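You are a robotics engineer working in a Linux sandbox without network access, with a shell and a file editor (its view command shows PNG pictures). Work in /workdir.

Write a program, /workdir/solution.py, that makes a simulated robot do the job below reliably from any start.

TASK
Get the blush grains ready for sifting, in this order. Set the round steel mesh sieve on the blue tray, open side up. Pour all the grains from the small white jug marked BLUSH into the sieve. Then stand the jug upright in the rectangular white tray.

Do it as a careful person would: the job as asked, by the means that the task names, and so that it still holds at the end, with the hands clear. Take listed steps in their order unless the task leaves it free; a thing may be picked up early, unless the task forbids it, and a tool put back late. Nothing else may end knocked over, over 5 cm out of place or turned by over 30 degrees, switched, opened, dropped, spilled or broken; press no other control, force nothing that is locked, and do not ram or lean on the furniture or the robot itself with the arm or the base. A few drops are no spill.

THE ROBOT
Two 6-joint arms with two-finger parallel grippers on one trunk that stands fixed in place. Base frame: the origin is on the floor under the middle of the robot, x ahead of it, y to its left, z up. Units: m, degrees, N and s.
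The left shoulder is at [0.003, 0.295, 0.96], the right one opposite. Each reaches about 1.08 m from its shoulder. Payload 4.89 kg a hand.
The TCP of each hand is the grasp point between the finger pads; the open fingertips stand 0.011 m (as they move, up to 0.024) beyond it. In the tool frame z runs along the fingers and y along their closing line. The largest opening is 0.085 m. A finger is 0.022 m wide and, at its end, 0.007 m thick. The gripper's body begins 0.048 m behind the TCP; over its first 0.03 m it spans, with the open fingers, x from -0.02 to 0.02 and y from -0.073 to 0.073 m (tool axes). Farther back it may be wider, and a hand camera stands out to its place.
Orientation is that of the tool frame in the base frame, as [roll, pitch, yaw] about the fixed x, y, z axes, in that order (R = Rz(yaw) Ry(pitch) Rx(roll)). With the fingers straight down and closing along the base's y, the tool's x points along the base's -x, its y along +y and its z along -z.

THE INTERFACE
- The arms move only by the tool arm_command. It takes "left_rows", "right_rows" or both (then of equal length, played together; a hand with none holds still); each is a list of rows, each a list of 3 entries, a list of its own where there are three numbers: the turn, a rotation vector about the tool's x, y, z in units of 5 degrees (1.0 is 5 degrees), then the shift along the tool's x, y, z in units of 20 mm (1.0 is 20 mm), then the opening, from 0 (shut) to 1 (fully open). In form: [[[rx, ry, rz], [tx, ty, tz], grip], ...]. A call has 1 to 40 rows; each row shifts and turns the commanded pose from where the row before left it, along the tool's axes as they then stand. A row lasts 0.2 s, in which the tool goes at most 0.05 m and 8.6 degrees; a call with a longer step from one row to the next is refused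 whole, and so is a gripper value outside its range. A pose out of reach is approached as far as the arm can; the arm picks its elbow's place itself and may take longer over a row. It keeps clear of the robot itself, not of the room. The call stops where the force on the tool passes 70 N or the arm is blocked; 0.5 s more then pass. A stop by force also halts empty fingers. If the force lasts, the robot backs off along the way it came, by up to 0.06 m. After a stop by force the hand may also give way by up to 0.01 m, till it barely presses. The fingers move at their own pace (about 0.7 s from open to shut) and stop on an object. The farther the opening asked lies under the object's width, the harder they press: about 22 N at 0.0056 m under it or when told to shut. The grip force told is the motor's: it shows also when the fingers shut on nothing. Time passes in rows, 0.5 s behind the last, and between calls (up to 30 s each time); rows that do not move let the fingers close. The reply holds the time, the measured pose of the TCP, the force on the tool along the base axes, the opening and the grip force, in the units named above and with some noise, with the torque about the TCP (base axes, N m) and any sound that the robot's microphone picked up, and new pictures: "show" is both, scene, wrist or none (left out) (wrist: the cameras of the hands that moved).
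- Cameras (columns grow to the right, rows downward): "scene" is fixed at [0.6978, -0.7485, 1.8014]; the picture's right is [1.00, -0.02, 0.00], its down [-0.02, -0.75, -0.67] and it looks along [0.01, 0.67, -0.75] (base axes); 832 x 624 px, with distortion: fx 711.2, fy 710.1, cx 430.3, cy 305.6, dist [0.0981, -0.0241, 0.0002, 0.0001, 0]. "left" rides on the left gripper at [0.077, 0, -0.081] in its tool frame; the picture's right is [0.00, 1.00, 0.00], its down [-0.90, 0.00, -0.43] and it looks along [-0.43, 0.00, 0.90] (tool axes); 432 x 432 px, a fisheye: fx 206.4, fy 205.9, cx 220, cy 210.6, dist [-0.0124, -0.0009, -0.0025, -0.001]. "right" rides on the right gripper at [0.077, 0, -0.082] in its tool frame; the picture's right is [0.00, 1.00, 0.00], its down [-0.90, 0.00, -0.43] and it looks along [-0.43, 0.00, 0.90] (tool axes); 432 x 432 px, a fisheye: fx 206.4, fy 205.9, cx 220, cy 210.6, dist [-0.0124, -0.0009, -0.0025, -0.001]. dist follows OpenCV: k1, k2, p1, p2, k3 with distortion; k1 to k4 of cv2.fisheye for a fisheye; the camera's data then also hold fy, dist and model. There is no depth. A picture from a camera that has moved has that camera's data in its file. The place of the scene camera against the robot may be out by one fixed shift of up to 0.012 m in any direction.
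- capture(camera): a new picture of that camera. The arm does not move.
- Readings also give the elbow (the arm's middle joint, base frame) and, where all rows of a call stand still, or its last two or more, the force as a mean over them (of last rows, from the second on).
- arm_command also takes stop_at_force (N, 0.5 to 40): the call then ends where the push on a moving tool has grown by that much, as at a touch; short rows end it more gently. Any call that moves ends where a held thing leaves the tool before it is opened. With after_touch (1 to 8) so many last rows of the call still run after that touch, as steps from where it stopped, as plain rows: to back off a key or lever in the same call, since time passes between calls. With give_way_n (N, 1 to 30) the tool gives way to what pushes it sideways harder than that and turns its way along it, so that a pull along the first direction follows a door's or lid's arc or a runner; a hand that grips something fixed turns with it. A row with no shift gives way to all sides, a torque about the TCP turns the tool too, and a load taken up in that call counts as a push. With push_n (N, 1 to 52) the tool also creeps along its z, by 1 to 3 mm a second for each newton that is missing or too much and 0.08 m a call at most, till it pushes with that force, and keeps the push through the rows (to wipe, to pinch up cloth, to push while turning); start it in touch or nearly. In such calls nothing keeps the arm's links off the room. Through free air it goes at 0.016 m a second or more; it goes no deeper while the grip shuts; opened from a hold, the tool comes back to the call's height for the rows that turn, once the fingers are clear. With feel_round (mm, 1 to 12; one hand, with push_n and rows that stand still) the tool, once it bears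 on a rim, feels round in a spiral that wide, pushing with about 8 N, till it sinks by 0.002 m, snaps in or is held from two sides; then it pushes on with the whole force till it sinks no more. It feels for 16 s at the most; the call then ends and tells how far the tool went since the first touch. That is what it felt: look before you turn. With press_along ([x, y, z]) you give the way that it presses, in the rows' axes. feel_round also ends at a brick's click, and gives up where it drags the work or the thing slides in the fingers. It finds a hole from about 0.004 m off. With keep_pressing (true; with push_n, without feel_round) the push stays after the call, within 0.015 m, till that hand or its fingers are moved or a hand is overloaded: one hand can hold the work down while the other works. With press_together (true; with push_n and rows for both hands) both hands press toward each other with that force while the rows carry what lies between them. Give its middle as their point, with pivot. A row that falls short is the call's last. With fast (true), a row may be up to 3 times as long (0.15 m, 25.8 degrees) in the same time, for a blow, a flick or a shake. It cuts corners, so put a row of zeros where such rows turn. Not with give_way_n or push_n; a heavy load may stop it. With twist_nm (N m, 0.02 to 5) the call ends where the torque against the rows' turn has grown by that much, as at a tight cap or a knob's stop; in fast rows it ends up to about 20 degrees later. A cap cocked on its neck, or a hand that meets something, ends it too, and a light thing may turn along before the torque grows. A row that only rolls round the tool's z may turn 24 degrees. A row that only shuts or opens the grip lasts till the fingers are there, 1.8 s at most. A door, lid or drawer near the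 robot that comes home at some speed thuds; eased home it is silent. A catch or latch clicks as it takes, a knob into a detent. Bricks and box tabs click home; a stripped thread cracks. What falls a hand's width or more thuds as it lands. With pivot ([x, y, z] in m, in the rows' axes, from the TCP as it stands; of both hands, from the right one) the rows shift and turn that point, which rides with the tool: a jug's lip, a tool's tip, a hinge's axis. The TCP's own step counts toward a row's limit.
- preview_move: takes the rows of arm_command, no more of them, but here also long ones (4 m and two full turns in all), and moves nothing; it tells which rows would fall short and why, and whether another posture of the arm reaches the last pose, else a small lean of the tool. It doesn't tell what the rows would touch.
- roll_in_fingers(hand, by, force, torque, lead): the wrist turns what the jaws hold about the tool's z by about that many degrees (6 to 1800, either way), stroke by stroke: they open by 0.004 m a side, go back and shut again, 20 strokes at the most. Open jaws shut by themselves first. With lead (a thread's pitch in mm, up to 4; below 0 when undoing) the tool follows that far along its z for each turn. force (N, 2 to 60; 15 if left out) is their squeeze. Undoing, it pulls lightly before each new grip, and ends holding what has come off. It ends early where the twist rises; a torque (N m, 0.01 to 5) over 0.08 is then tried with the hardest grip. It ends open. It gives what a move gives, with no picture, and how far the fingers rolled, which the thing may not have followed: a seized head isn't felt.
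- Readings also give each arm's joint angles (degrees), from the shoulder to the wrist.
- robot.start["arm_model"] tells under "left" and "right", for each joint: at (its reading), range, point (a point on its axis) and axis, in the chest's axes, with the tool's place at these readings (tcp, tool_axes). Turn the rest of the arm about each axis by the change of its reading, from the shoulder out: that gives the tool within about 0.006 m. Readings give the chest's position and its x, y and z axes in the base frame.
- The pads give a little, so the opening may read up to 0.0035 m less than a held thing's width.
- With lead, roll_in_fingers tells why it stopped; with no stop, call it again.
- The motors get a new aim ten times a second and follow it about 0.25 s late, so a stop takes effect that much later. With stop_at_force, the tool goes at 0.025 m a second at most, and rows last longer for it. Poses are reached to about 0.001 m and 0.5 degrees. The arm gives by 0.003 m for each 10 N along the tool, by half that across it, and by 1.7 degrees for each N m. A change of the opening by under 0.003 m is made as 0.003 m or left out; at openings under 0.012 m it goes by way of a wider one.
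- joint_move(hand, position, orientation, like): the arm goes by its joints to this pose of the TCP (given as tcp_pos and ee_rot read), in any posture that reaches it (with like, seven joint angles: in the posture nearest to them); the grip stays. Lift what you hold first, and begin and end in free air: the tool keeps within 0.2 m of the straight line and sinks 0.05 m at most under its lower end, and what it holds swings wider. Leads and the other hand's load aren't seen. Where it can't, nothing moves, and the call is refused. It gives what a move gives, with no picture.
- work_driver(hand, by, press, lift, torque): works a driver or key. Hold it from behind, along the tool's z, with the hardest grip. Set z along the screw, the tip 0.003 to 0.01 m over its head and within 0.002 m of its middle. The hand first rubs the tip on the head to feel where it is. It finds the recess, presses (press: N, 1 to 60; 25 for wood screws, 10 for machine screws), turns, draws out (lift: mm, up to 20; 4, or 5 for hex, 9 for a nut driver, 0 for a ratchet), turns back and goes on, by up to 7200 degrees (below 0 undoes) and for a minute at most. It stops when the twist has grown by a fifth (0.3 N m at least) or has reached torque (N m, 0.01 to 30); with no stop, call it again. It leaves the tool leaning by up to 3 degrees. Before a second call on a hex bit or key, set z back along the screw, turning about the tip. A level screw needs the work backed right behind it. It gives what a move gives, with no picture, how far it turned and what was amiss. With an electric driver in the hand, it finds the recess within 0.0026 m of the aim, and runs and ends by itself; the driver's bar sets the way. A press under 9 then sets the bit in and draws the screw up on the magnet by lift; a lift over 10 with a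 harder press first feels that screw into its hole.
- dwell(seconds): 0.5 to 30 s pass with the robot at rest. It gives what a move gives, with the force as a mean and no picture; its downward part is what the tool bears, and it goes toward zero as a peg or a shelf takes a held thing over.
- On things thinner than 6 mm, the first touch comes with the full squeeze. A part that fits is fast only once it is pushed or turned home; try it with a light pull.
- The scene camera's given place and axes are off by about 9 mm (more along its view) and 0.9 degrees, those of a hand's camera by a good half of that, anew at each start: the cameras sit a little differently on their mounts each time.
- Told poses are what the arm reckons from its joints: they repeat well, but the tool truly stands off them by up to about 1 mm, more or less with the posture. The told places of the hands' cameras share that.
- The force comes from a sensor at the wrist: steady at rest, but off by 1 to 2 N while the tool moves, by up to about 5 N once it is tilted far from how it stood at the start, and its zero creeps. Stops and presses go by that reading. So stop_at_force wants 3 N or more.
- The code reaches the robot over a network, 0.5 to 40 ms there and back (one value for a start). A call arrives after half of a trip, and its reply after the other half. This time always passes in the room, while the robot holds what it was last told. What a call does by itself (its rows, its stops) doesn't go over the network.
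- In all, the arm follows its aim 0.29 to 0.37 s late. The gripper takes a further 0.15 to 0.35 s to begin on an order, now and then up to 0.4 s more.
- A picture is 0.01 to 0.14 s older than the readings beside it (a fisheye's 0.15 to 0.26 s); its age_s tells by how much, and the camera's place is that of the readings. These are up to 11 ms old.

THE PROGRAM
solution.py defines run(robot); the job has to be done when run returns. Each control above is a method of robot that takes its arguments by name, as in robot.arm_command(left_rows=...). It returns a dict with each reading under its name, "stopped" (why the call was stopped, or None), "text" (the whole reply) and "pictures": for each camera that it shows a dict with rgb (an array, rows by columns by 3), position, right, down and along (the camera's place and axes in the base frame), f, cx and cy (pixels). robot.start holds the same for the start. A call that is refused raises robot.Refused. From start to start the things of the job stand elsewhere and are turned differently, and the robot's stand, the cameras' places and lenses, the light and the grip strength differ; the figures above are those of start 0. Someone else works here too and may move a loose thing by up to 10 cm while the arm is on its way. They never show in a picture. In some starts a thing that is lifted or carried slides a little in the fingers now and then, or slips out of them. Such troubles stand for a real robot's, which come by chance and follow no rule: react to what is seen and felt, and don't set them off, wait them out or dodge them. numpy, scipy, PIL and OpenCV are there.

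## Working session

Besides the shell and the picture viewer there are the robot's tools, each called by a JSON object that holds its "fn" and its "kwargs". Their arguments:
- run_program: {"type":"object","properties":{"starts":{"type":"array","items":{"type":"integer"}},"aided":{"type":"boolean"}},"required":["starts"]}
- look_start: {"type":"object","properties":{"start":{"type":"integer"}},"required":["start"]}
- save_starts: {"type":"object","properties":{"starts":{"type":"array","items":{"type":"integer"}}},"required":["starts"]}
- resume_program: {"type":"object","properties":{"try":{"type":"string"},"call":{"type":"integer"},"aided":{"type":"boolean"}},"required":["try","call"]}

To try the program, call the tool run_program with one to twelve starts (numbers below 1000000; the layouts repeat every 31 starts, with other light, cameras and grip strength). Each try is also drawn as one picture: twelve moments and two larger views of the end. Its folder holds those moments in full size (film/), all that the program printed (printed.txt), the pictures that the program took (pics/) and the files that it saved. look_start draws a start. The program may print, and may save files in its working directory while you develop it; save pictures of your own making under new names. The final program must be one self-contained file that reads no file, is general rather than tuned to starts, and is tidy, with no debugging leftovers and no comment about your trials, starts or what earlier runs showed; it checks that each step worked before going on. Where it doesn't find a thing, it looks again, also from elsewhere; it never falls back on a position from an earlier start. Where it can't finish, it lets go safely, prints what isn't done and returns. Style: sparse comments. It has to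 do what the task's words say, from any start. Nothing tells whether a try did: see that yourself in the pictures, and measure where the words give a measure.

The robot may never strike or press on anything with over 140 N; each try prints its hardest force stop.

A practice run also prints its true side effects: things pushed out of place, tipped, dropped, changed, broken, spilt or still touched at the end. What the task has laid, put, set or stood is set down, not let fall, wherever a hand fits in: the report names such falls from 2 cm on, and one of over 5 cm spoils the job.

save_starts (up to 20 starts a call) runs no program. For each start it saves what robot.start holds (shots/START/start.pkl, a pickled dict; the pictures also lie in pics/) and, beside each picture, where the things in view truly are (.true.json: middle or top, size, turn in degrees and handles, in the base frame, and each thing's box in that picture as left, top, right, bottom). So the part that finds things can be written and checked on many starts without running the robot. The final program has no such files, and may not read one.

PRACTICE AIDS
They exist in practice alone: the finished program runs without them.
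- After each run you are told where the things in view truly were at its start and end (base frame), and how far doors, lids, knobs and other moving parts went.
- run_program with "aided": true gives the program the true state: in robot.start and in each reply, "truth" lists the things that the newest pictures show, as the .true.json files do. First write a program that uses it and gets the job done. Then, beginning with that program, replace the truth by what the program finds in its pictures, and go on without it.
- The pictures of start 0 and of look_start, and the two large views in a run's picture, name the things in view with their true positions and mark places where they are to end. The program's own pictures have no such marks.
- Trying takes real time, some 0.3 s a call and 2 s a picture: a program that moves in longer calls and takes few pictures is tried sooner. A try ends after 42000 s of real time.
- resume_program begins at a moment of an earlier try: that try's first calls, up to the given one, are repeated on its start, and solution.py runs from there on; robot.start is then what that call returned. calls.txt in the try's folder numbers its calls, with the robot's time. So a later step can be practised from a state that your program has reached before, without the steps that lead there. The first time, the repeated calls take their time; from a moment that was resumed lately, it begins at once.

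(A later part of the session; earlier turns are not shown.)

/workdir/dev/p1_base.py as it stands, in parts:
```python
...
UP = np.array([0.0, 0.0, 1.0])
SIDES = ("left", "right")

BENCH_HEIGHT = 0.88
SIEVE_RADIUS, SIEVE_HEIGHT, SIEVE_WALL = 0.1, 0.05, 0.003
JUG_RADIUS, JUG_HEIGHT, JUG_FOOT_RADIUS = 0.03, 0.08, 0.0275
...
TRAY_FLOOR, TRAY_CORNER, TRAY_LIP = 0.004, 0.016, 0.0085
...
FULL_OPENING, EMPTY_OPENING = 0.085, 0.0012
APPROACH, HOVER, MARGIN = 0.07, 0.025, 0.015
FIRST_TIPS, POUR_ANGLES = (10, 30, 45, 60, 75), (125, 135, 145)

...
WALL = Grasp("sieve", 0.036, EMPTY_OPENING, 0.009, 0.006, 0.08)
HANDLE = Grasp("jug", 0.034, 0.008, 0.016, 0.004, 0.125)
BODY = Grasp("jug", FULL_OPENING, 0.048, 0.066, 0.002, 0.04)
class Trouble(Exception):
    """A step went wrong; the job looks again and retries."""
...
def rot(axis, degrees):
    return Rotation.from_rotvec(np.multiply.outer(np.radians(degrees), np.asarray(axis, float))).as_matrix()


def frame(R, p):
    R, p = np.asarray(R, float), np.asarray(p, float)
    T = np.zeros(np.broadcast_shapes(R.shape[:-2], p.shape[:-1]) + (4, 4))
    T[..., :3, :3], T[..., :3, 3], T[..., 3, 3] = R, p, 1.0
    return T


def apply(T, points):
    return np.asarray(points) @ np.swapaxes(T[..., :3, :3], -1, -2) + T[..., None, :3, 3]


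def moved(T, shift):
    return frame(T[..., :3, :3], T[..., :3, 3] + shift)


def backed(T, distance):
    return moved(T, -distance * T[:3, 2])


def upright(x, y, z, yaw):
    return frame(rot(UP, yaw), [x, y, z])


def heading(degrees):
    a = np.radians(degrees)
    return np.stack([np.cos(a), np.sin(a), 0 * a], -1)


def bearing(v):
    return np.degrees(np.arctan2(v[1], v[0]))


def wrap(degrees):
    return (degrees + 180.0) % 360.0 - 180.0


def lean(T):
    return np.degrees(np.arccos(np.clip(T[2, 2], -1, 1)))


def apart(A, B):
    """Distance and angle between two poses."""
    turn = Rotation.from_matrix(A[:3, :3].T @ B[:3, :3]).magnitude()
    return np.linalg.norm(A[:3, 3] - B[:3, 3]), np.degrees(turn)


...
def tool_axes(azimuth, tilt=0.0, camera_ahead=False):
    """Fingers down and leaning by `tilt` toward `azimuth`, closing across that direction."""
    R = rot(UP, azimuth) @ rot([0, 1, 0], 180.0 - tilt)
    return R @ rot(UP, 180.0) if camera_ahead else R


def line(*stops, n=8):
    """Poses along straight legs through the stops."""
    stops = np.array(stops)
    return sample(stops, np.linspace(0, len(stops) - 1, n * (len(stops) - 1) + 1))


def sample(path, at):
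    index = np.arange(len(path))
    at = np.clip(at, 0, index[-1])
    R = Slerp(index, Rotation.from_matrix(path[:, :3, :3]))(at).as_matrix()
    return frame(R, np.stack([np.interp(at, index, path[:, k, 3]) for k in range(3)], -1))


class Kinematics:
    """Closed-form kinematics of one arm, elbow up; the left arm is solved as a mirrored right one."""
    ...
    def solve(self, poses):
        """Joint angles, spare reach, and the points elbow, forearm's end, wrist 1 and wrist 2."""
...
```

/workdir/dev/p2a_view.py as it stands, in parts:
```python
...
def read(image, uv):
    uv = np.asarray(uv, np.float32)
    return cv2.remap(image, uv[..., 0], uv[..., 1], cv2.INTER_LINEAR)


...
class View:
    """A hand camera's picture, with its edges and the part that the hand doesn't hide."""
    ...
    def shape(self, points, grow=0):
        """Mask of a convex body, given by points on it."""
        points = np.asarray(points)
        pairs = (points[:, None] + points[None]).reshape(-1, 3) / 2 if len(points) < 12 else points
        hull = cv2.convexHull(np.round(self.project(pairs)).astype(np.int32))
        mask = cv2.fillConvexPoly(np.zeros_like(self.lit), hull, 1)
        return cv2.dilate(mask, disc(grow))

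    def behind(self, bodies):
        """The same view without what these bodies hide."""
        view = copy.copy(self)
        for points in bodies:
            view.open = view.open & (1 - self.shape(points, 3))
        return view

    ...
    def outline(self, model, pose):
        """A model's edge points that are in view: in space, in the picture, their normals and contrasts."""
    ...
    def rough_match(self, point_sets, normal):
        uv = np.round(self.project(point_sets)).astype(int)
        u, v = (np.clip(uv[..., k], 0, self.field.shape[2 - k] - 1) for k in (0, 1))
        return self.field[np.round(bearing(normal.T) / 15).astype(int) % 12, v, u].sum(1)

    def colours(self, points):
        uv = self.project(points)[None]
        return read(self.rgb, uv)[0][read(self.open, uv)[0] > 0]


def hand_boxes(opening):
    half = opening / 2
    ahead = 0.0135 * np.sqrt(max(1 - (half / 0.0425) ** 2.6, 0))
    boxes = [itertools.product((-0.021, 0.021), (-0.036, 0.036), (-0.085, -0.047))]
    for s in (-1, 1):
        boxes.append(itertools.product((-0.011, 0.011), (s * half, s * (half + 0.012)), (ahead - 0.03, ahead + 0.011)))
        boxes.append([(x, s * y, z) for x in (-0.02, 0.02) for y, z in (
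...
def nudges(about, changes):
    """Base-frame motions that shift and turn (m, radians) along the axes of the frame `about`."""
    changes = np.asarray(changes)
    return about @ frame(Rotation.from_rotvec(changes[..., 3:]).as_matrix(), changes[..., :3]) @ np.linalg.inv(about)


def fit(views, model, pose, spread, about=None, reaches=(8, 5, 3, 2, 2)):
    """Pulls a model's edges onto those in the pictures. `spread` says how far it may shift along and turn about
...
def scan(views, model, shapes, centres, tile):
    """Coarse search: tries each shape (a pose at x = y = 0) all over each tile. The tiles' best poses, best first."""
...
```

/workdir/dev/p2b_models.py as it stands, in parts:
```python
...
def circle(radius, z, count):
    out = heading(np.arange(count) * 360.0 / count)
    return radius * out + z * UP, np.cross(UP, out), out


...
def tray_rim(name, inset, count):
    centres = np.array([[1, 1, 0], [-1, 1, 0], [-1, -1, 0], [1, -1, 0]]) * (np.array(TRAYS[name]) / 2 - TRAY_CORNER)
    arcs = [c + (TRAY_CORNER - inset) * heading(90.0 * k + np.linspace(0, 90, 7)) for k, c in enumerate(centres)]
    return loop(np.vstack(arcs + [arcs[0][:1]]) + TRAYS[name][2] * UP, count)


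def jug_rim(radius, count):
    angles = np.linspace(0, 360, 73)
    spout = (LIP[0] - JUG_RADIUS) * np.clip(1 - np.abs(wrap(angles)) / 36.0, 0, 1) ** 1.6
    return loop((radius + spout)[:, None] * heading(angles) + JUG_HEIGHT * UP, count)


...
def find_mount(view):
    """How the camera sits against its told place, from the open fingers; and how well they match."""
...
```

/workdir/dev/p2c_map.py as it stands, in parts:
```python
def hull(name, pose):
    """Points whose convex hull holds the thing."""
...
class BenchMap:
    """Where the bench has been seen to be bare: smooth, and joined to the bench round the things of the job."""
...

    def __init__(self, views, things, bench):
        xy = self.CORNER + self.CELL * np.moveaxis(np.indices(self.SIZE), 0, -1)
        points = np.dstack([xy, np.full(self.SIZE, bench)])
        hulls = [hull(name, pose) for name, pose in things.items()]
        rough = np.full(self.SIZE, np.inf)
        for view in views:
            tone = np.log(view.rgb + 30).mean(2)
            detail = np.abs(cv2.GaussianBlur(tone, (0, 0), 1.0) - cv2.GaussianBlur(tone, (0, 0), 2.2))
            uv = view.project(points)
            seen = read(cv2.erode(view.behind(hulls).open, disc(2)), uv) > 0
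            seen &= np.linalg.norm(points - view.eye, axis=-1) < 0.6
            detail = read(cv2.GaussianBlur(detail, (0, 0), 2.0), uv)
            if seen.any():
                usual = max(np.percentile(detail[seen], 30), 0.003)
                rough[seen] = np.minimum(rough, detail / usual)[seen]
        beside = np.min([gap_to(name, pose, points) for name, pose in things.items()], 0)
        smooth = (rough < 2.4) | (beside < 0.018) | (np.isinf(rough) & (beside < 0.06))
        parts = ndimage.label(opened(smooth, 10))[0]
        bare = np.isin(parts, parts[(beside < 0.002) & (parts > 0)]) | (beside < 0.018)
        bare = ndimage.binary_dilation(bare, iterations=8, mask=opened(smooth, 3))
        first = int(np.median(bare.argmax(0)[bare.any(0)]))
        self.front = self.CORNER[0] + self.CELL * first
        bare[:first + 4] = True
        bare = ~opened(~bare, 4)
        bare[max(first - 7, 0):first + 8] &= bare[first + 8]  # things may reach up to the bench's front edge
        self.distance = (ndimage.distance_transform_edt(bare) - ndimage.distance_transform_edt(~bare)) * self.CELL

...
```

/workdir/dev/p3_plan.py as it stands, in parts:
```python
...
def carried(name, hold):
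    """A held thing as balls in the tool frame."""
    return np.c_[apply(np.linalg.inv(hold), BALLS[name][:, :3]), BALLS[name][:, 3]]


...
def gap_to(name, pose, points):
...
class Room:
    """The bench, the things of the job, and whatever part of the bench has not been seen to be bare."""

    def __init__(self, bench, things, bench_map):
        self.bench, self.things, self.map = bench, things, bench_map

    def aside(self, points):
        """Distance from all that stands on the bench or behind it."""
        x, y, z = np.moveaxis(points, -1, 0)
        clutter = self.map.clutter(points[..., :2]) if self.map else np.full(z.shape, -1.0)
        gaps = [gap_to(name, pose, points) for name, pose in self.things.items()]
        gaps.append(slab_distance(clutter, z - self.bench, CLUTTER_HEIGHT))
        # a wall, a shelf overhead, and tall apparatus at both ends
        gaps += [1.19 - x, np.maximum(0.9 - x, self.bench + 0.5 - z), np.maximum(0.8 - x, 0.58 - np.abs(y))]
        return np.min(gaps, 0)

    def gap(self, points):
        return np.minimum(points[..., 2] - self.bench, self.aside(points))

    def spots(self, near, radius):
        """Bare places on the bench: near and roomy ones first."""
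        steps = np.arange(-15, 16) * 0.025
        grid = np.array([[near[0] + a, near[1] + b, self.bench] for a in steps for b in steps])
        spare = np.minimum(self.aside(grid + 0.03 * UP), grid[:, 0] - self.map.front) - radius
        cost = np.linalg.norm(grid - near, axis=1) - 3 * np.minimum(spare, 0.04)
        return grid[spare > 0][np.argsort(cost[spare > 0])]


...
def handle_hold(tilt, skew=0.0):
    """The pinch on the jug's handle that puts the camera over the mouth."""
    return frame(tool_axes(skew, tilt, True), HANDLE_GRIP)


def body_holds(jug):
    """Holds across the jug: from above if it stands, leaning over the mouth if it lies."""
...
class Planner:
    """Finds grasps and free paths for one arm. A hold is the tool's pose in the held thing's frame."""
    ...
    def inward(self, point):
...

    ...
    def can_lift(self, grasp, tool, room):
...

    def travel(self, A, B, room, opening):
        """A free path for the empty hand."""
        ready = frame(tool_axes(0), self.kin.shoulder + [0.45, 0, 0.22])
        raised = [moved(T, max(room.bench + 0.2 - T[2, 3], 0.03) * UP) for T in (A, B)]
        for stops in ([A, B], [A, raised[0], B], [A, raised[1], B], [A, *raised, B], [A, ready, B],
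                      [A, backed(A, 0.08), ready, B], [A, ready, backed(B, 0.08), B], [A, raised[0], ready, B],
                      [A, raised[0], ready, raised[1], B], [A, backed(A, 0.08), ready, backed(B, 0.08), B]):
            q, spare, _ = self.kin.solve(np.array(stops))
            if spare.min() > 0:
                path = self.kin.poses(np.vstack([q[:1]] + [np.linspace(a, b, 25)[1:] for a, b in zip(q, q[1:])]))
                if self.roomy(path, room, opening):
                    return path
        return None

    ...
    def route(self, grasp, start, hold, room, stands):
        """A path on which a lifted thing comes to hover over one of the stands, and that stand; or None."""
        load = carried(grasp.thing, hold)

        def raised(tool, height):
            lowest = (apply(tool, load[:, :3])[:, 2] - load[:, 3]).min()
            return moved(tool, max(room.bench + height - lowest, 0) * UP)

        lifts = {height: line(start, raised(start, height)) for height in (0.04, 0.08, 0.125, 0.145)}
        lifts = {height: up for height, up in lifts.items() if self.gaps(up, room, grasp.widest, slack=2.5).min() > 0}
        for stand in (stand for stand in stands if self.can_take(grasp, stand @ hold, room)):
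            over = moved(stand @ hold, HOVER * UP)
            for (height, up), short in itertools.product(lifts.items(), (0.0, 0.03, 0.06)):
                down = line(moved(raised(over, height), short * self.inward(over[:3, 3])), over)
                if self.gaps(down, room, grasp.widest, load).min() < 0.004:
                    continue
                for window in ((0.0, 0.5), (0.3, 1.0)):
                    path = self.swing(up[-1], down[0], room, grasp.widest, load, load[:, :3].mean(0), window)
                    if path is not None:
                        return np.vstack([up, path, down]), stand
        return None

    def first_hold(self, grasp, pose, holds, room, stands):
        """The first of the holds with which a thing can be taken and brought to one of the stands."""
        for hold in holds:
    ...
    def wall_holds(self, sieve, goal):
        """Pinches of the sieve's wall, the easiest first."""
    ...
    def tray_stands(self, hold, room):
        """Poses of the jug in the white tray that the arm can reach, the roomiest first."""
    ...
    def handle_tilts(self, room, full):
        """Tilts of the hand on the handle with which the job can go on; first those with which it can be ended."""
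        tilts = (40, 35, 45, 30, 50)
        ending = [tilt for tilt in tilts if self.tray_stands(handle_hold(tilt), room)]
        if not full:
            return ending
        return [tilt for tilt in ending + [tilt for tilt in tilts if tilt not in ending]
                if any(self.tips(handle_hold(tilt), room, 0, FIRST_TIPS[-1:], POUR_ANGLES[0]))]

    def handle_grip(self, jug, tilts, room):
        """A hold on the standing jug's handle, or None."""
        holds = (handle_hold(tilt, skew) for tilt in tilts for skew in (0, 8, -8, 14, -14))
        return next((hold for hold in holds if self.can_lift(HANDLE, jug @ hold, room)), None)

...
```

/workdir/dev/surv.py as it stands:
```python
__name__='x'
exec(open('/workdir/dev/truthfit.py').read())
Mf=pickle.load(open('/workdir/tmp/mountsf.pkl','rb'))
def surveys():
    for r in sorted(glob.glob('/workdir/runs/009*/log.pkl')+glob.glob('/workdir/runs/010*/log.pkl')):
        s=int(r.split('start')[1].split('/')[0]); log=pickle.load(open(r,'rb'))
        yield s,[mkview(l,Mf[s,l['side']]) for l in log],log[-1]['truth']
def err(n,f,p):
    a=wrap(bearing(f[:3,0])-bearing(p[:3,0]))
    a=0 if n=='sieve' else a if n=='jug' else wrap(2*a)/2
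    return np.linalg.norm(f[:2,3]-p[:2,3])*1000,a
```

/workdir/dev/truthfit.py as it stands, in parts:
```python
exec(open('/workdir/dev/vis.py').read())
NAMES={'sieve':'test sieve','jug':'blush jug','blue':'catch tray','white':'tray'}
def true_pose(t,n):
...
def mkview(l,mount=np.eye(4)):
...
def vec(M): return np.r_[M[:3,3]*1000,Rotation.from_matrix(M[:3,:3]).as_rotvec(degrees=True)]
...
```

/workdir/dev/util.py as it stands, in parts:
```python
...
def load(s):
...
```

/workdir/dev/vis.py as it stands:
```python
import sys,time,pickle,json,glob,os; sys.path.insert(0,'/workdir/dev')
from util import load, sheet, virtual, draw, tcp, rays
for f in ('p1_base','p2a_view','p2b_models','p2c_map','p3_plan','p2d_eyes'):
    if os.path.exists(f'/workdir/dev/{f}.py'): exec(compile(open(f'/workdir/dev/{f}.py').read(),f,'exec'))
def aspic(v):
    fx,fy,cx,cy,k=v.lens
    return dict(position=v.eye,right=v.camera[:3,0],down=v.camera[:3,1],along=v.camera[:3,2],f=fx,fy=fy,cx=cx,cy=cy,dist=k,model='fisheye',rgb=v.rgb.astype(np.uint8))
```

```bash
cd /workdir && python3 - <<'EOF'
p='/workdir/dev/p3_plan.py'; s=open(p).read()
a=s.index('    def handle_grip(')
s=s[:a]+'''    def handle_grip(self, jug, room, tilts=HANDLE_TILTS):
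        """A hold on the jug's handle; None if the jug doesn't stand or the handle is turned away."""
        holds = [handle_hold(tilt, skew) for tilt in tilts for skew in (0, 8, -8, 14, -14) if lean(jug) < 10]
        return next((hold for hold in holds if self.can_lift(HANDLE, jug @ hold, room)), None)

    def bench_stands(self, name, pose, room):
        """Poses on the bare bench near a thing's present one; the jug's with the handle toward this arm."""
        if name == "sieve":
            return [upright(*spot, bearing(pose[:3, 0])) for spot in room.spots(pose[:3, 3], SIEVE_RADIUS + 0.015)[:15]]
        poses = (upright(*spot, bearing(-self.inward(spot)) + turn)
                 for spot in room.spots(pose[:3, 3], 0.06)[:120:2] for turn in (0, 25, -25, 50, -50))
        handy = (jug for jug in poses if self.can_lift(HANDLE, jug @ handle_hold(HANDLE_TILTS[0]), room))
        return list(itertools.islice(handy, 20))
'''
s=s.replace('''        tilts = (40, 35, 45, 30, 50)
        ending = [tilt for tilt in tilts if''','''        ending = [tilt for tilt in HANDLE_TILTS if''').replace("[tilt for tilt in tilts if tilt not in ending]","[tilt for tilt in HANDLE_TILTS if tilt not in ending]")
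s=s.replace('''        """A path on which a lifted thing comes to hover over one of the stands, and that stand; or None."""''','''        """A path that brings a lifted thing to where it can be lowered onto one of the stands, and that stand."""''')
s=s.replace("return np.vstack([up, path, down]), stand","return np.vstack([up, path]), stand")
s=s.replace("room.bench","BENCH_HEIGHT").replace("self.bench + 0.5","BENCH_HEIGHT + 0.5").replace("z - self.bench","z - BENCH_HEIGHT").replace("points[..., 2] - self.bench","points[..., 2] - BENCH_HEIGHT").replace("near[1] + b, self.bench]","near[1] + b, BENCH_HEIGHT]")
s=s.replace('''    def __init__(self, bench, things, bench_map):
        self.bench, self.things, self.map = bench, things, bench_map''','''    def __init__(self, things, bench_map):
        self.things, self.map = things, bench_map''')
open(p,'w').write(s)
p='/workdir/dev/p1_base.py'; s=open(p).read()
s=s.replace("FIRST_TIPS, POUR_ANGLES =","HANDLE_TILTS = (40, 35, 45, 30, 50)\nFIRST_TIPS, POUR_ANGLES =")
open(p,'w').write(s)
p='/workdir/dev/p2c_map.py'; s=open(p).read()
s=s.replace("def __init__(self, views, things, bench):","def __init__(self, views, things):").replace("np.full(self.SIZE, bench)","np.full(self.SIZE, BENCH_HEIGHT)")
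open(p,'w').write(s)
p='/workdir/dev/p2a_view.py'; s=open(p).read()
s=s.replace('''        return read(self.rgb, uv)[0][read(self.open, uv)[0] > 0]
''','''        return read(self.rgb, uv)[0][read(self.open, uv)[0] > 0]

    def grains(self, rim):
        """The share of the area within a rim that is redder than the rest of it."""
        inside = (self.shape(rim) & self.open) > 0
        red, green, _ = cv2.GaussianBlur(self.rgb, (0, 0), 1.0)[inside].T
        redness = (red - green) / (red + green + 20)
        return (redness > np.percentile(redness, 30) + 0.075).mean() if inside.any() else 0.0
''')
open(p,'w').write(s)
EOF
cat > dev/p2d_eyes.py <<'EOF'


# ---------------------------------------------------------------- finding things

# how far a fit may shift and turn a thing (m, degrees)
FLAT = (0.02, 0.02, 1e-5, 1e-3, 1e-3, 15.0)
FREE = (0.02, 0.02, 0.01, 8.0, 8.0, 15.0)
IN_HAND = {"sieve": (0.002, 0.001, 0.004, 2.5, 7.0, 4.0), "jug": (0.004, 0.001, 0.004, 1.0, 9.0, 1.5)}
FOUND, SURE = {"sieve": 0.36, "jug": 0.33, "blue": 0.36, "white": 0.4}, 0.55
RIM_HEIGHT = BENCH_HEIGHT + TRAYS["blue"][2]
WHOLE_BENCH = [np.array([x, y, 0]) for x in np.arange(0.5, 1.15, 0.1) for y in np.arange(-0.6, 0.65, 0.1)]


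def best(fits):
    return max(fits, key=lambda found: found[1])


def standing(name, level):
    yaws = {"sieve": [0], "jug": range(0, 360, 20)}.get(name, range(0, 180, 5))
    return [upright(0, 0, level, yaw) for yaw in yaws]


def fallen(name, level):
    if name == "sieve":
        return [frame(rot(heading(axis), tilt), (level + SIEVE_RADIUS * np.sin(np.radians(tilt))) * UP)
                for tilt in (8, 15, 22, 30) for axis in range(0, 360, 20)]
    return [frame(rot(UP, yaw) @ rot([0, 1, 0], 88) @ rot(UP, roll), (level + JUG_FOOT_RADIUS) * UP)
            for yaw in range(0, 360, 15) for roll in (109, -109)]


def right_colour(name, pose, views):
    """The share of the thing's rim that has the thing's colour."""
    if name == "sieve":
        return 1.0
    rim = jug_rim(JUG_RADIUS - 0.001, 24)[0] if name == "jug" else tray_rim(name, TRAY_LIP / 2, 60)[0]
    rgb = np.vstack([view.colours(apply(pose, rim)) for view in views]) + 1
    right = rgb[:, 2] > 1.5 * rgb[:, 0] if name == "blue" else rgb.max(1) < 1.5 * rgb.min(1)
    return right.sum() / max(len(right), 1)


def refine(name, pose, views, spread):
    views = [view for view in views if np.linalg.norm(view.eye - pose[:3, 3]) < 0.55]
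    if not views:
        return pose, 0.0
    pose, quality = fit(views, MODELS[name], pose, spread)
    return pose, quality * min(right_colour(name, pose, views) / 0.85, 1.0)


def polish(name, pose, views, spread):
    turns = (0, -10, 10) if name == "jug" else (0,)
    return best(refine(name, pose @ upright(0, 0, 0, turn), views, spread) for turn in turns)


def fit_in_hand(name, view, pose):
    model, spread = MODELS[name], IN_HAND[name]
    slides = nudges(view.tool, np.random.default_rng(0).normal(size=(4000, 6)) * np.r_[spread[:3], np.radians(spread[3:])])
    points, _, normal, _ = (a[::2] for a in view.outline(model, pose))
    likely = slides[np.argsort(-view.rough_match(apply(slides, points), normal))[:6]]
    return best(fit([view], model, start, spread, view.tool, (5, 3, 2, 2)) for start in [pose, *(likely @ pose)])


class Scene:
    """Where the things of the job are, as the hand cameras have shown them."""

    def __init__(self):
        self.things, self.map = {}, None

    def room(self, *without):
        return Room({name: pose for name, pose in self.things.items() if name not in without}, self.map)

    def levels(self, name, point=None):
        """Heights at which the thing may stand, anywhere or at this point."""
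        levels = {"sieve": {"blue": RIM_HEIGHT}, "jug": {"sieve": RIM_HEIGHT + 0.004}}.get(name, {})
        return [BENCH_HEIGHT, *levels.values()]

    def offset(self, name, base):
        return apply(np.linalg.inv(self.things[base]), self.things[name][:3, 3])[0]

    def settle(self, name, pose, views):
        """Lets a found thing lean as it likes, and stands it flat again if it hardly does."""
        pose, quality = refine(name, pose, views, FREE)
        level = min(self.levels(name), key=lambda z: abs(z - pose[2, 3]))
        if name == "jug" and any(gap_to(tray, self.things[tray], np.append(pose[:2, 3], BENCH_HEIGHT)) <= 0
                                 for tray in TRAYS if tray in self.things and level == BENCH_HEIGHT):
            level += TRAY_FLOOR
        if lean(pose) < (4 if name == "sieve" else 7) and abs(level - pose[2, 3]) < 0.01:
            flat, flat_quality = refine(name, upright(*pose[:2, 3], level, bearing(pose[:3, 0])), views, FLAT)
            if flat_quality > 0.8 * quality:
                return flat, flat_quality
        return pose, quality

    def search(self, name, views, centres, tile, held):
        """The thing's likeliest pose and its quality. Only a thing that was seen before is sought lying or leaning."""
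        hiders = ("sieve", "jug") if name in TRAYS else held
        masked = [view.behind([hull(other, self.things[other]) for other in hiders if other in self.things]) for view in views]
        families = [(standing(name, level), FLAT, centres) for level in self.levels(name)]
        last, found = self.things.get(name), (None, 0.0)
        if last is not None:
            found = polish(name, last, masked, FLAT if lean(last) < 1 else FREE)
            near = [centre for centre in centres if np.linalg.norm((centre - last[:3, 3])[:2]) < 0.27]
            levels = {"sieve": [BENCH_HEIGHT], "jug": self.levels("jug")}.get(name, [])
            families += [(fallen(name, level), FREE, near) for level in levels if near]
        for shapes, spread, area in families:
            if found[1] < SURE:
                tries = [refine(name, pose, masked, spread) for pose in scan(views, MODELS[name], shapes, area, tile)[:8]]
                found = best([found, best(tries), polish(name, best(tries)[0], masked, spread)])
        return self.settle(name, found[0], masked) if name not in TRAYS and found[1] > 0.2 else found

    def locate(self, name, views, centres=WHOLE_BENCH, tile=0.1, held=()):
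        pose, quality = self.search(name, views, centres, tile, held)
        if quality < FOUND[name]:
            raise Trouble(f"the {NAMES[name]} isn't seen")
        self.things[name] = pose

    def track(self, name, view, held=()):
        """Looks for a thing in one near picture, round its last place."""
        x, y, z = self.things[name][:3, 3]
        tile = np.clip(0.3 * np.linalg.norm(view.eye - [x, y, z + 0.05]), 0.045, 0.1)
        steps = tile * np.arange(-round(0.12 / tile), round(0.12 / tile) + 1)
        self.locate(name, [view], [np.array([x + a, y + b, 0]) for a in steps for b in steps], tile, held)

    def survey(self, views):
        for name in ("sieve", "jug", "blue", "white"):
            self.locate(name, views)
        self.map = BenchMap(views, self.things)

    def seats(self):
        """Poses of the sieve on the blue tray's rim."""
        x, y = self.things["blue"][:2, 3]
        return [upright(x, y, RIM_HEIGHT, bearing(self.things["sieve"][:3, 0]) + turn) for turn in (0, 30, -30, 60, -60)]

    def sieve_seated(self):
        offset = self.offset("sieve", "blue") - TRAYS["blue"][2] * UP
        return lean(self.things["sieve"]) < 3 and (np.abs(offset) < (0.025, 0.013, 0.005)).all()

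    def jug_stands_in_tray(self):
        floor = np.array(TRAYS["white"][:2]) / 2 - TRAY_LIP - JUG_FOOT_RADIUS
        return lean(self.things["jug"]) < 5 and (np.abs(self.offset("jug", "white")) < (*floor, 0.01)).all()

    def grains_in(self, name, view):
        radius, z = (JUG_RADIUS - 0.007, JUG_HEIGHT) if name == "jug" else (SIEVE_RADIUS - 0.015, 0.004)
        return view.grains(apply(self.things[name], circle(radius, z, 24)[0])) > 0.004
EOF
cat > dev/p4_body.py <<'EOF'


# ---------------------------------------------------------------- motion

class Arm:
    """Moves one arm along paths of tool poses, and takes its camera's pictures."""

    def __init__(self, robot, side):
        self.robot, self.side, self.state = robot, side, robot.start
        self.kin = Kinematics(robot.start, side)
        self.aim = self.opening
        self.mount = (np.eye(4), 0.0)

    @property
    def pose(self):
        R = Rotation.from_euler("xyz", self.state[self.side + "_ee_rot"], degrees=True).as_matrix()
        return frame(R, self.state[self.side + "_tcp_pos"])

    @property
    def opening(self):
        return self.state[self.side + "_opening"]

    def command(self, steps, **options):
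        """Plays steps, each a motion of the tool in its own frame. Gives the reason for a stop, or None."""
        turns = Rotation.from_matrix(steps[:, :3, :3]).as_rotvec(degrees=True) / 5
        grip = float(np.clip(self.aim / FULL_OPENING, 0, 1))
        rows = [[turn.tolist(), (shift / 0.02).tolist(), grip] for turn, shift in zip(turns, steps[:, :3, 3])]
        try:
            self.state = self.robot.arm_command(**{self.side + "_rows": rows}, **options)
        except self.robot.Refused as refusal:
            raise Trouble(f"a move was refused: {refusal}")
        return self.state["stopped"]

    def set_opening(self, opening):
        self.aim = opening
        self.command(np.array([np.eye(4)] * 2))

    def wait(self, seconds):
        self.state = self.robot.dwell(seconds=seconds)

    def follow(self, path, step=0.035, turn=6.0, touch=None):
        """Plays a path with gentle starts and stops. With `touch` (N), tells whether a touch ended it."""
        path = np.vstack([self.pose[None], path])
        legs = np.linalg.inv(path[:-1]) @ path[1:]
        cost = np.max([np.linalg.norm(legs[:, :3, 3], axis=1) / step,
                       np.degrees(Rotation.from_matrix(legs[:, :3, :3]).magnitude()) / turn,
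                       np.abs(np.diff(self.kin.solve(path)[0], axis=0)).max(1) / 9.0], 0)
        clock = np.append(0, np.cumsum(cost + 1e-6))
        calls = int(np.ceil(clock[-1] / 36))
        share = clock[-1] / calls
        count = int(np.ceil(share)) + 2
        speed = np.minimum(np.minimum(np.arange(count) + 1, count - np.arange(count)), 3.0)
        while speed.max() * share / speed.sum() > 1.2:
            speed = np.insert(speed, len(speed) // 2, speed.max())
        for k in range(calls):
            marks = sample(path, np.interp(share * (k + np.cumsum(speed) / speed.sum()), clock, np.arange(len(path))))
            steps = np.linalg.inv(np.vstack([self.pose[None], marks[:-1]])) @ marks
            stopped = self.command(steps, **({"stop_at_force": touch} if touch else {}))
            if stopped and touch:
                return True
            if stopped:
                raise Trouble(f"the {self.side} arm {stopped}")
            distance, angle = apart(self.pose, marks[-1])
            if distance > 0.01 or angle > 4:
                raise Trouble(f"the {self.side} arm fell short by {distance:.3f} m and {angle:.0f} degrees")
        return False

    def go(self, pose, **options):
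        return self.follow(line(self.pose, pose), **options)

    def look(self):
        picture = self.robot.capture(camera=self.side)["pictures"][self.side]
        if self.mount[1] < 0.85 and self.opening > FULL_OPENING - 0.001:
            self.mount = best([self.mount, find_mount(View(picture, self.pose, self.opening))])
        return View(picture, self.pose, self.opening, self.mount[0])


def need(plan, trouble):
    if plan is None:
        raise Trouble(trouble)
    return plan


class Hand(Arm):
    """An arm that takes things, pours and sets things down, looking before each step."""

    def __init__(self, robot, side, scene):
        super().__init__(robot, side)
        self.scene, self.plan = scene, Planner(self.kin)
        self.grasp = self.hold = None

    @property
    def holding(self):
        return self.grasp is not None and self.opening > EMPTY_OPENING

    def room(self):
        return self.scene.room(self.grasp.thing)

    def travel(self, goal, opening=FULL_OPENING):
        if apart(self.pose, goal) > (0.002, 0):
            path = self.plan.travel(self.pose, goal, self.scene.room(), max(opening, self.opening))
            self.aim = opening
            self.follow(need(path, f"the {self.side} arm finds no free way"))

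    def park(self):
        self.travel(frame(tool_axes(0), self.kin.shoulder + self.kin.mirror * [0.33, -0.1, 0.25]))

    def withdraw(self):
        """Backs the hand away from what is between its fingers."""
        for goal in (backed(self.pose, APPROACH), moved(self.pose, APPROACH * UP)):
            rises = goal[2, 3] > self.pose[2, 3] + 0.005
            if rises and self.plan.gaps(line(self.pose, goal), self.scene.room(), self.opening, slack=2.5).min() > -0.03:
                self.go(goal, step=0.02)
                return

    def survey(self, shift):
        """Pictures from three places over this arm's side of the bench."""
        views, outward = [], -self.kin.mirror[1]
        for x, y, tilt in LOOKOUTS:
            R = tool_axes(-1.5 * outward * tilt, tilt, tilt > 0)
            self.travel(frame(R, np.array([x, outward * y, BENCH_HEIGHT + 0.34]) + shift - R @ CAMERA_PLACE))
            views.append(self.look())
        self.park()
        return views

    def measure(self, *others):
        """Checks that the thing is still held; measures how it sits in the fingers, and where the others are."""
        name, view = self.grasp.thing, self.look()
        if not self.holding:
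            raise Trouble(f"the {NAMES[name]} has slipped out")
        pose, quality = fit_in_hand(name, view, self.pose @ np.linalg.inv(self.hold))
        if quality > FOUND[name]:
            self.hold = np.linalg.inv(pose) @ self.pose
        self.scene.things[name] = self.pose @ np.linalg.inv(self.hold)
        for other in others:
            self.scene.track(other, view, held=[name])
        return view

    def take(self, grasp, choose):
        """Grips and lifts a thing; `choose` gives a hold for the place where it is now."""
        name, things = grasp.thing, self.scene.things
        for _ in range(5):
            hold, expected = need(choose(), f"the {NAMES[name]} can't be taken as it is"), things[name]
            self.travel(backed(expected @ hold, APPROACH), grasp.opening)
            self.scene.track(name, self.look())
            distance, angle = apart(expected, things[name])
            if distance < 0.008 and angle < 7:
                break
        else:
            raise Trouble(f"the {NAMES[name]} isn't where it was")
        self.go(backed(things[name] @ hold, APPROACH - 0.01))
        if self.go(things[name] @ hold, touch=6):
            raise Trouble(f"the fingers met something on their way to the {NAMES[name]}")
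        self.set_opening(0.0)
        if not grasp.narrowest < self.opening < grasp.widest:
            self.set_opening(grasp.opening)
            raise Trouble(f"the fingers missed the {NAMES[name]}")
        self.grasp, self.hold = grasp, hold
        self.measure()
        self.go(moved(self.pose, grasp.lift * UP), step=0.015)
        self.measure()

    def set_down(self, stands, *base):
        """Carries the held thing to one of `stands()`, which go with the thing `base` if given, and lets it go."""
        name, things = self.grasp.thing, self.scene.things
        for _ in range(4):
            route = self.plan.route(self.grasp, self.pose, self.hold, self.room(), stands())
            path, stand = need(route, f"no way is free to set the {NAMES[name]} down")
            self.follow(path, 0.022, 4.5)
            expected = [things[other][:3, 3] for other in base]
            self.measure(*base)
            shift = sum((things[other][:3, 3] - was for other, was in zip(base, expected)), np.zeros(3))
            if np.linalg.norm(shift) < 0.01 and self.lower(moved(stand, shift) @ self.hold):
                return self.release()
        raise Trouble(f"the {NAMES[name]} doesn't come to rest in its place")

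    def lower(self, goal):
        """Lowers the held thing till it touches. Tells whether it rests at the goal; if not, it is lifted again."""
        start, over = self.pose, moved(goal, HOVER * UP)
        gaps = self.plan.gaps(line(start, over), self.room(), self.grasp.widest, carried(self.grasp.thing, self.hold), 2.5)
        if gaps.min() < 0.002:
            return False
        touched = self.go(over, step=0.015, touch=8) or self.go(moved(goal, -0.012 * UP), step=0.004, touch=4)
        if not self.holding:
            raise Trouble(f"the {NAMES[self.grasp.thing]} has slipped out")
        if touched and self.pose[2, 3] < goal[2, 3] + 0.012:
            return True
        self.follow(line(self.pose, moved(self.pose, max(over[2, 3] - self.pose[2, 3], 0) * UP), start), 0.015)
        self.measure()
        return False

    def release(self):
        self.wait(0.5)
        self.scene.things[self.grasp.thing] = self.pose @ np.linalg.inv(self.hold)
        self.set_opening(self.grasp.opening)
        self.grasp = None
        self.withdraw()

    def pour(self):
        """Tips the held jug over the sieve, farther each time while grains are left. Tells whether it is empty."""
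        path, angles, tip = need(self.plan.pour(self.pose, self.hold, self.room()), "the jug doesn't get to the sieve")
        ready = max(angles[0], 60)
        self.follow(np.vstack([path, tip[angles <= ready]]), 0.02, 4)
        self.measure("sieve")
        for last in POUR_ANGLES:
            if not self.scene.sieve_rests():
                raise Trouble("the sieve no longer rests on the blue tray")
            plan = self.plan.pour(self.pose, self.hold, self.room(), (ready,), last)
            path, _, tip = need(plan, "the jug can't be tipped far enough")
            self.follow(path, 0.015, 3)
            self.follow(tip, 0.01, 2)
            self.wait(2.0)
            self.follow(tip[::-1], 0.02, 4)
            if not self.scene.grains_in("jug", self.measure()):
                return True
        return False

    def let_go(self):
        """Sets down on the bench what the hand still holds, and takes the hand clear."""
        if self.holding:
            name = self.grasp.thing
            try:
                self.measure()
                self.set_down(lambda: self.plan.bench_stands(name, self.scene.things[name], self.room()))
            except Trouble:
                if self.holding:
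                    self.go(moved(self.pose, (BENCH_HEIGHT - self.pose[2, 3]) * UP), touch=5)
                    self.release()
        if self.grasp:
            x, y = (self.pose @ np.linalg.inv(self.hold))[:2, 3]
            self.scene.things[self.grasp.thing], self.grasp = upright(x, y, BENCH_HEIGHT, 0), None
        if self.pose[2, 3] < BENCH_HEIGHT + 0.2:
            self.withdraw()
EOF
cat > dev/p5_job.py <<'EOF'


# ---------------------------------------------------------------- the job

class Job:
    """Looks over the bench, does the first step that is still open, and looks again."""

    def __init__(self, robot):
        self.scene = Scene()
        self.hands = [Hand(robot, side, self.scene) for side in SIDES]
        self.views, self.misses = [], 0
        self.pours, self.emptied = 0, False

    def nearest(self, name):
        return sorted(self.hands, key=lambda hand: np.linalg.norm(hand.kin.shoulder - self.scene.things[name][:3, 3]))

    def survey(self):
        """Finds all the things; after a miss, from other places."""
        shift = 0.04 * (heading(180.0 + 100 * self.misses) - UP) if self.misses else np.zeros(3)
        self.views, self.misses = [], self.misses + 1
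        for hand in self.hands:
            hand.park()
        views = [view for hand in self.hands for view in hand.survey(shift)]
        self.scene.survey(views)
        self.views, self.misses = views, 0

    def next_step(self):
        if not self.scene.sieve_seated():
            return self.seat_sieve
        return self.serve_jug if self.must_pour() or not self.scene.jug_stands_in_tray() else None

    def must_pour(self):
        return not self.emptied and self.pours < 2

    def seat_sieve(self):
        scene = self.scene

        def hold_for(hand):
            sieve, seats = scene.things["sieve"], scene.seats()
            return hand.plan.first_hold(WALL, sieve, hand.plan.wall_holds(sieve, seats[0]), scene.room("sieve"), seats)

        self.move(WALL, hold_for, scene.seats, "blue")

    def turn_jug(self, taker):
        """Stands the jug on the bench so that the hand `taker` gets at its handle."""
        scene = self.scene

        def stands():
            return taker.plan.bench_stands("jug", scene.things["jug"], scene.room("jug"))

        def hold_for(hand):
            jug = scene.things["jug"]
            return hand.plan.first_hold(BODY, jug, body_holds(jug), scene.room("jug"), stands())

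        self.move(BODY, hold_for, stands)

    def move(self, grasp, hold_for, stands, *base):
        able = (hand for hand in self.nearest(grasp.thing) if hold_for(hand) is not None)
        hand = need(next(able, None), f"neither hand can move the {NAMES[grasp.thing]}")
        hand.take(grasp, lambda: hold_for(hand))
        hand.set_down(stands, *base)

    def serve_jug(self):
        scene = self.scene
        ways = ((hand, hand.plan.handle_tilts(scene.room("jug"), self.must_pour())) for hand in self.nearest("white"))
        hand, tilts = need(next((way for way in ways if way[1]), None), "neither hand reaches the jug's next place")

        def choose():
            return hand.plan.handle_grip(scene.things["jug"], scene.room("jug"), tilts)

        if choose() is None:
            return self.turn_jug(hand)
        hand.take(HANDLE, choose)
        if self.must_pour():
            self.emptied = hand.pour()
            self.pours += 1
        hand.set_down(lambda: hand.plan.tray_stands(hand.hold, hand.room()), "white")

    def recover(self):
        for hand in self.hands:
            try:
                hand.let_go()
            except Trouble as trouble:
                print(f"While letting go: {trouble}")
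        self.scene.map = None

    def not_done(self):
        if not self.views:
            return ["the state of the job could not be seen"]
        over_sieve = min(self.views, key=lambda view: np.linalg.norm(view.eye - self.scene.things["sieve"][:3, 3]))
        checks = {"the sieve isn't on the blue tray": self.scene.sieve_seated(),
                  "the grains aren't all in the sieve": self.emptied and self.scene.grains_in("sieve", over_sieve),
                  "the jug doesn't stand in the white tray": self.scene.jug_stands_in_tray()}
        return [text for text, holds in checks.items() if not holds]


def run(robot):
    job = Job(robot)
    for rounds_left in reversed(range(ROUNDS)):
        try:
            job.survey()
            step = job.next_step()
            if step is None or not rounds_left:
                break
            step()
        except Trouble as trouble:
            print(f"Trouble: {trouble}")
            job.recover()
    open_points = job.not_done()
    print("Not done: " + "; ".join(open_points) if open_points else "Done.")
EOF
python3 - <<'EOF'
p='/workdir/dev/p1_base.py'; s=open(p).read()
s=s.replace('''BENCH_HEIGHT = 0.88
''','''NAMES = {"sieve": "sieve", "jug": "jug", "blue": "blue tray", "white": "white tray"}

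BENCH_HEIGHT = 0.88
''').replace('''SIDES = ("left", "right")

''','''SIDES = ("left", "right")
''')
s=s.replace('''APPROACH, HOVER, MARGIN''','''CAMERA_PLACE = np.array([0.077, 0.0, -0.081])
LOOKOUTS = ((0.66, 0.12, 0), (0.68, 0.38, 0), (0.86, 0.16, 20))  # the camera's x and |y|, and the hand's tilt
ROUNDS = 16
APPROACH, HOVER, MARGIN''')
open(p,'w').write(s)
p='/workdir/dev/p2d_eyes.py'; s=open(p).read()
a=s.index('    def levels('); b=s.index('    def offset(')
s=s[:a]+s[b:]
s=s.replace('self.levels(name)','LEVELS[name]').replace('self.levels("jug")','LEVELS["jug"]')
s=s.replace('''WHOLE_BENCH =''','''LEVELS = {"sieve": [BENCH_HEIGHT, RIM_HEIGHT], "jug": [BENCH_HEIGHT, RIM_HEIGHT + 0.004],
          "blue": [BENCH_HEIGHT], "white": [BENCH_HEIGHT]}
WHOLE_BENCH =''')
s=s.replace('''    def sieve_seated(self):
        offset = self.offset("sieve", "blue") - TRAYS["blue"][2] * UP
        return lean(self.things["sieve"]) < 3 and (np.abs(offset) < (0.025, 0.013, 0.005)).all()
''','''    def sieve_rests(self):
        """Whether the sieve lies level at the height of the blue tray's rim."""
        return lean(self.things["sieve"]) < 6 and abs(self.things["sieve"][2, 3] - RIM_HEIGHT) < 0.012

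    def sieve_seated(self):
        return self.sieve_rests() and (np.abs(self.offset("sieve", "blue")[:2]) < (0.025, 0.013)).all()
''')
open(p,'w').write(s)
for f in ('truthfit','surv','test_plan'):
    p=f'/workdir/dev/{f}.py'; s=open(p).read(); s=s.replace('NAMES','TRUE'); open(p,'w').write(s)
p='/workdir/dev/vis.py'; s=open(p).read(); s=s.replace("'p2d_eyes')","'p2d_eyes','p4_body','p5_job')"); open(p,'w').write(s)
EOF
cat > tmp/t1.py <<'EOF'
exec(open('/workdir/dev/surv.py').read())
part=int(sys.argv[1])
for k,(s,views,truth) in enumerate(surveys()):
    if k%2!=part: continue
    sc=Scene(); t0=time.time(); msg=''
    for n in ('sieve','jug','blue','white'):
        f,q=sc.search(n,views,WHOLE_BENCH,0.1,()); sc.things[n]=f; p=true_pose(truth,n)
        e=err(n,f,p); g,_=refine(n,f,views,(0.02,0.02,0.02,1e-3,1e-3,15.))
        msg+=f" {n} q{q:.2f} {e[0]:.1f}mm {e[1]:.1f} dz{(g[2,3]-0.88)*1000:.1f};"
    log=pickle.load(open(glob.glob(f'/workdir/runs/0[01][09]_start{s}/log.pkl')[0],'rb'))
    for l in (log[0],log[3]):
        M,q=find_mount(mkview(l)); e=vec(np.linalg.inv(Mf[s,l['side']])@M); msg+=f" m{q:.2f} {np.abs(e[:3]).max():.1f} {np.abs(e[3:]).max():.2f}"
    print(s,msg,f'{time.time()-t0:.0f}s',flush=True)
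EOF
(python3 tmp/t1.py 0 > tmp/o1.txt 2>&1 & python3 tmp/t1.py 1 > tmp/o2.txt 2>&1; wait); cat tmp/o1.txt tmp/o2.txt
```

```text
2  sieve q0.48 2.0mm 0.0 dz-2.2; jug q0.47 4.7mm 3.2 dz-1.2; blue q0.54 2.4mm -0.2 dz-0.6; white q0.67 2.1mm -0.3 dz1.1; m0.85 0.3 0.02 m0.92 0.5 0.03 12s
12  sieve q0.62 3.1mm 0.0 dz-1.5; jug q0.49 2.8mm 1.3 dz3.2; blue q0.61 1.2mm 0.4 dz-1.4; white q0.55 2.2mm -0.3 dz5.6; m0.90 0.5 0.04 m0.92 0.4 0.04 12s
19  sieve q0.58 1.3mm 0.0 dz0.6; jug q0.53 3.7mm 0.8 dz-0.3; blue q0.59 0.6mm 0.6 dz-0.7; white q0.63 2.8mm 1.3 dz-4.7; m0.90 0.4 0.03 m0.89 0.3 0.04 13s
21  sieve q0.52 1.9mm 0.0 dz-1.5; jug q0.49 1.5mm 0.4 dz0.7; blue q0.64 0.3mm 0.3 dz-1.0; white q0.74 1.4mm -0.2 dz-1.4; m0.92 0.5 0.03 m0.92 0.1 0.00 13s
23  sieve q0.51 2.3mm 0.0 dz-2.7; jug q0.59 1.7mm 0.3 dz0.5; blue q0.60 1.3mm -0.1 dz-2.5; white q0.54 0.8mm 0.6 dz-3.1; m0.91 0.7 0.06 m0.93 0.4 0.08 10s
28  sieve q0.62 0.3mm 0.0 dz-0.7; jug q0.48 2.8mm 0.4 dz1.0; blue q0.65 1.3mm -0.3 dz-0.3; white q0.56 3.0mm -0.4 dz0.3; m0.91 0.2 0.02 m0.93 0.4 0.01 12s
5  sieve q0.63 1.0mm 0.0 dz-0.3; jug q0.62 2.8mm 0.9 dz-0.3; blue q0.71 0.3mm 0.2 dz-0.3; white q0.63 1.6mm -0.3 dz1.5; m0.91 0.1 0.01 m0.93 0.4 0.06 10s
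6  sieve q0.59 0.3mm 0.0 dz-1.5; jug q0.56 3.4mm -0.1 dz1.2; blue q0.64 1.7mm -0.2 dz-1.4; white q0.61 1.5mm 0.0 dz0.1; m0.91 0.4 0.03 m0.91 0.1 0.01 10s
18  sieve q0.52 2.6mm 0.0 dz1.6; jug q0.48 4.4mm 0.7 dz1.6; blue q0.64 2.4mm 0.1 dz-1.9; white q0.53 1.3mm 0.1 dz-1.1; m0.91 0.2 0.04 m0.91 0.2 0.05 13s
20  sieve q0.57 0.5mm 0.0 dz-0.5; jug q0.53 1.5mm 0.1 dz0.0; blue q0.65 0.8mm 0.3 dz-0.7; white q0.68 0.8mm 0.5 dz-0.9; m0.92 0.6 0.04 m0.92 0.5 0.02 12s
22  sieve q0.60 1.1mm 0.0 dz-1.1; jug q0.65 2.4mm -0.3 dz0.6; blue q0.75 0.4mm -0.3 dz0.0; white q0.71 0.7mm -0.5 dz-1.2; m0.94 0.3 0.05 m0.93 0.6 0.03 10s
24  sieve q0.69 1.4mm 0.0 dz-1.0; jug q0.45 1.3mm 0.3 dz0.7; blue q0.72 0.3mm 0.2 dz0.9; white q0.73 0.7mm -0.0 dz-2.3; m0.93 0.4 0.02 m0.91 0.2 0.05 12s
29  sieve q0.63 0.9mm 0.0 dz-0.9; jug q0.49 2.0mm -0.6 dz0.8; blue q0.67 1.1mm -0.8 dz-2.3; white q0.71 1.9mm 0.2 dz0.1; m0.91 0.4 0.03 m0.93 0.4 0.10 12s
7  sieve q0.56 0.8mm 0.0 dz-0.4; jug q0.53 0.9mm 1.0 dz0.1; blue q0.67 0.2mm 0.1 dz-1.3; white q0.71 0.7mm 0.3 dz-0.7; m0.93 0.4 0.03 m0.90 0.1 0.02 12s
```

```bash
cd /workdir && python3 - <<'EOF'
p='/workdir/dev/p4_body.py'; s=open(p).read()
s=s.replace('''        if apart(self.pose, goal) > (0.002, 0):
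            path = self.plan.travel(self.pose, goal, self.scene.room(), max(opening, self.opening))
''','''        distance, angle = apart(self.pose, goal)
        if distance > 0.002 or angle > 1 or opening != self.aim:
            path = self.plan.travel(self.pose, goal, self.scene.room(), max(opening, self.opening))
''').replace("self.aim = self.opening\n","self.aim = FULL_OPENING\n")
open(p,'w').write(s)
EOF
cat > dev/p6_debug.py <<'EOF'


import pickle, traceback, time as _time
_f = open("trace.txt", "w"); _log = []; _T = {}; _now = [0.0]
_TRUE = {'sieve': 'test sieve', 'jug': 'blush jug', 'blue': 'catch tray', 'white': 'tray'}
def _note(*a): print(f"[{_now[0]:.0f}]", *a, file=_f, flush=True)
def _err(n, P):
    t = _T.get(_TRUE[n])
    if P is None: return ""
    s = f"at {P[:3, 3].round(3).tolist()} lean {lean(P):.0f}"
    if t is None: return s
    c = apply(P, {"sieve": [0, 0, .025], "jug": [-.0195, 0, .04], "blue": [0, 0, .025], "white": [0, 0, .02]}[n])[0]
    e = (c - t["centre"]) * 1000
    a = wrap(bearing(P[:3, 0]) - t["yaw"]); a = 0 if n == "sieve" else a if n == "jug" else wrap(2 * a) / 2
    return s + f" | err {e.round(0).tolist()} yaw {a:.0f} truelean {t['tilt']}" + (" BAD" if np.abs(e).max() > 9 else "")
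def _wrap(owner, name, after=None, before=None):
    old = owner[name] if isinstance(owner, dict) else getattr(owner, name)
    def new(*a, **k):
        if before: before(*a, **k)
        r = old(*a, **k)
        if after: after(r, *a, **k)
        return r
    owner.__setitem__(name, new) if isinstance(owner, dict) else setattr(owner, name, new)
class _Spy:
    def __init__(s, r): s.r = r; s.start = r.start; s.Refused = r.Refused
    def __getattr__(s, n):
        def f(**k):
            r = getattr(s.r, n)(**k); _now[0] = r.get("t", _now[0])
            _T.update({t["name"]: t for t in r.get("truth") or []})
            if r.get("stopped"): _note("STOP", r["stopped"][:90])
            if n == "capture": s.pic = r["pictures"][k["camera"]]
            return r
        return f
def _looked(v, a):
    _log.append(dict(side=a.side, tag="", pic=a.robot.pic, state={k: x for k, x in a.state.items() if k not in ("pictures", "text", "truth")}, truth=dict(_T), mount=a.mount[0],
                     things=dict(a.scene.things), hold=a.hold, grasp=a.grasp and tuple(a.grasp)))
_wrap(Arm, "look", _looked)
_wrap(Scene, "search", lambda r, s, n, views, *a: _note(f"  #{len(_log) - 1} search {n} x{len(views)} q {r[1]:.2f}", _err(n, r[0])))
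_wrap(globals(), "fit_in_hand", lambda r, n, v, P: _note(f"  #{len(_log) - 1} in hand {n} q {r[1]:.2f} moved {np.round(apart(P, r[0]), 3).tolist()}", _err(n, r[0])))
_wrap(View, "grains", lambda r, *a: _note(f"  grains {r:.3f}"))
for _n in ("take", "set_down", "pour", "let_go", "release"):
    _wrap(Hand, _n, before=lambda h, *a, _n=_n: _note(_n, h.side, a[0].thing + str(a[0].lift) if _n == "take" else "", "open", h.opening))
_wrap(Hand, "lower", lambda r, h, goal: _note("  lowered", r, ((h.pose[:3, 3] - goal[:3, 3]) * 1000).round(0).tolist(), "F", h.state[h.side + "_force"]))
_wrap(Job, "survey", before=lambda j: _note("SURVEY", f"cpu {_time.process_time():.0f}"))
_wrap(Trouble, "__init__", before=lambda t, m: _note("TROUBLE", m[:110]))
_run = run
def run(robot):
    try: _run(_Spy(robot))
    except Exception: _note(traceback.format_exc()); print("CRASH", traceback.format_exc()[-300:])
    _note("END", f"cpu {_time.process_time():.0f}")
    pickle.dump(_log, open("log.pkl", "wb"))
EOF
cat > dev/build.sh <<'EOF'
#!/bin/bash
cd /workdir/dev
cat p1_base.py p2a_view.py p2b_models.py p2c_map.py p2d_eyes.py p3_plan.py p4_body.py p5_job.py > ../solution.py
[ "$1" = debug ] && cat p6_debug.py >> ../solution.py
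cd .. && python3 -c "import solution" && rm -f trace.txt && wc -l solution.py
EOF
chmod +x dev/build.sh && dev/build.sh debug
```

```text
1337 solution.py
```

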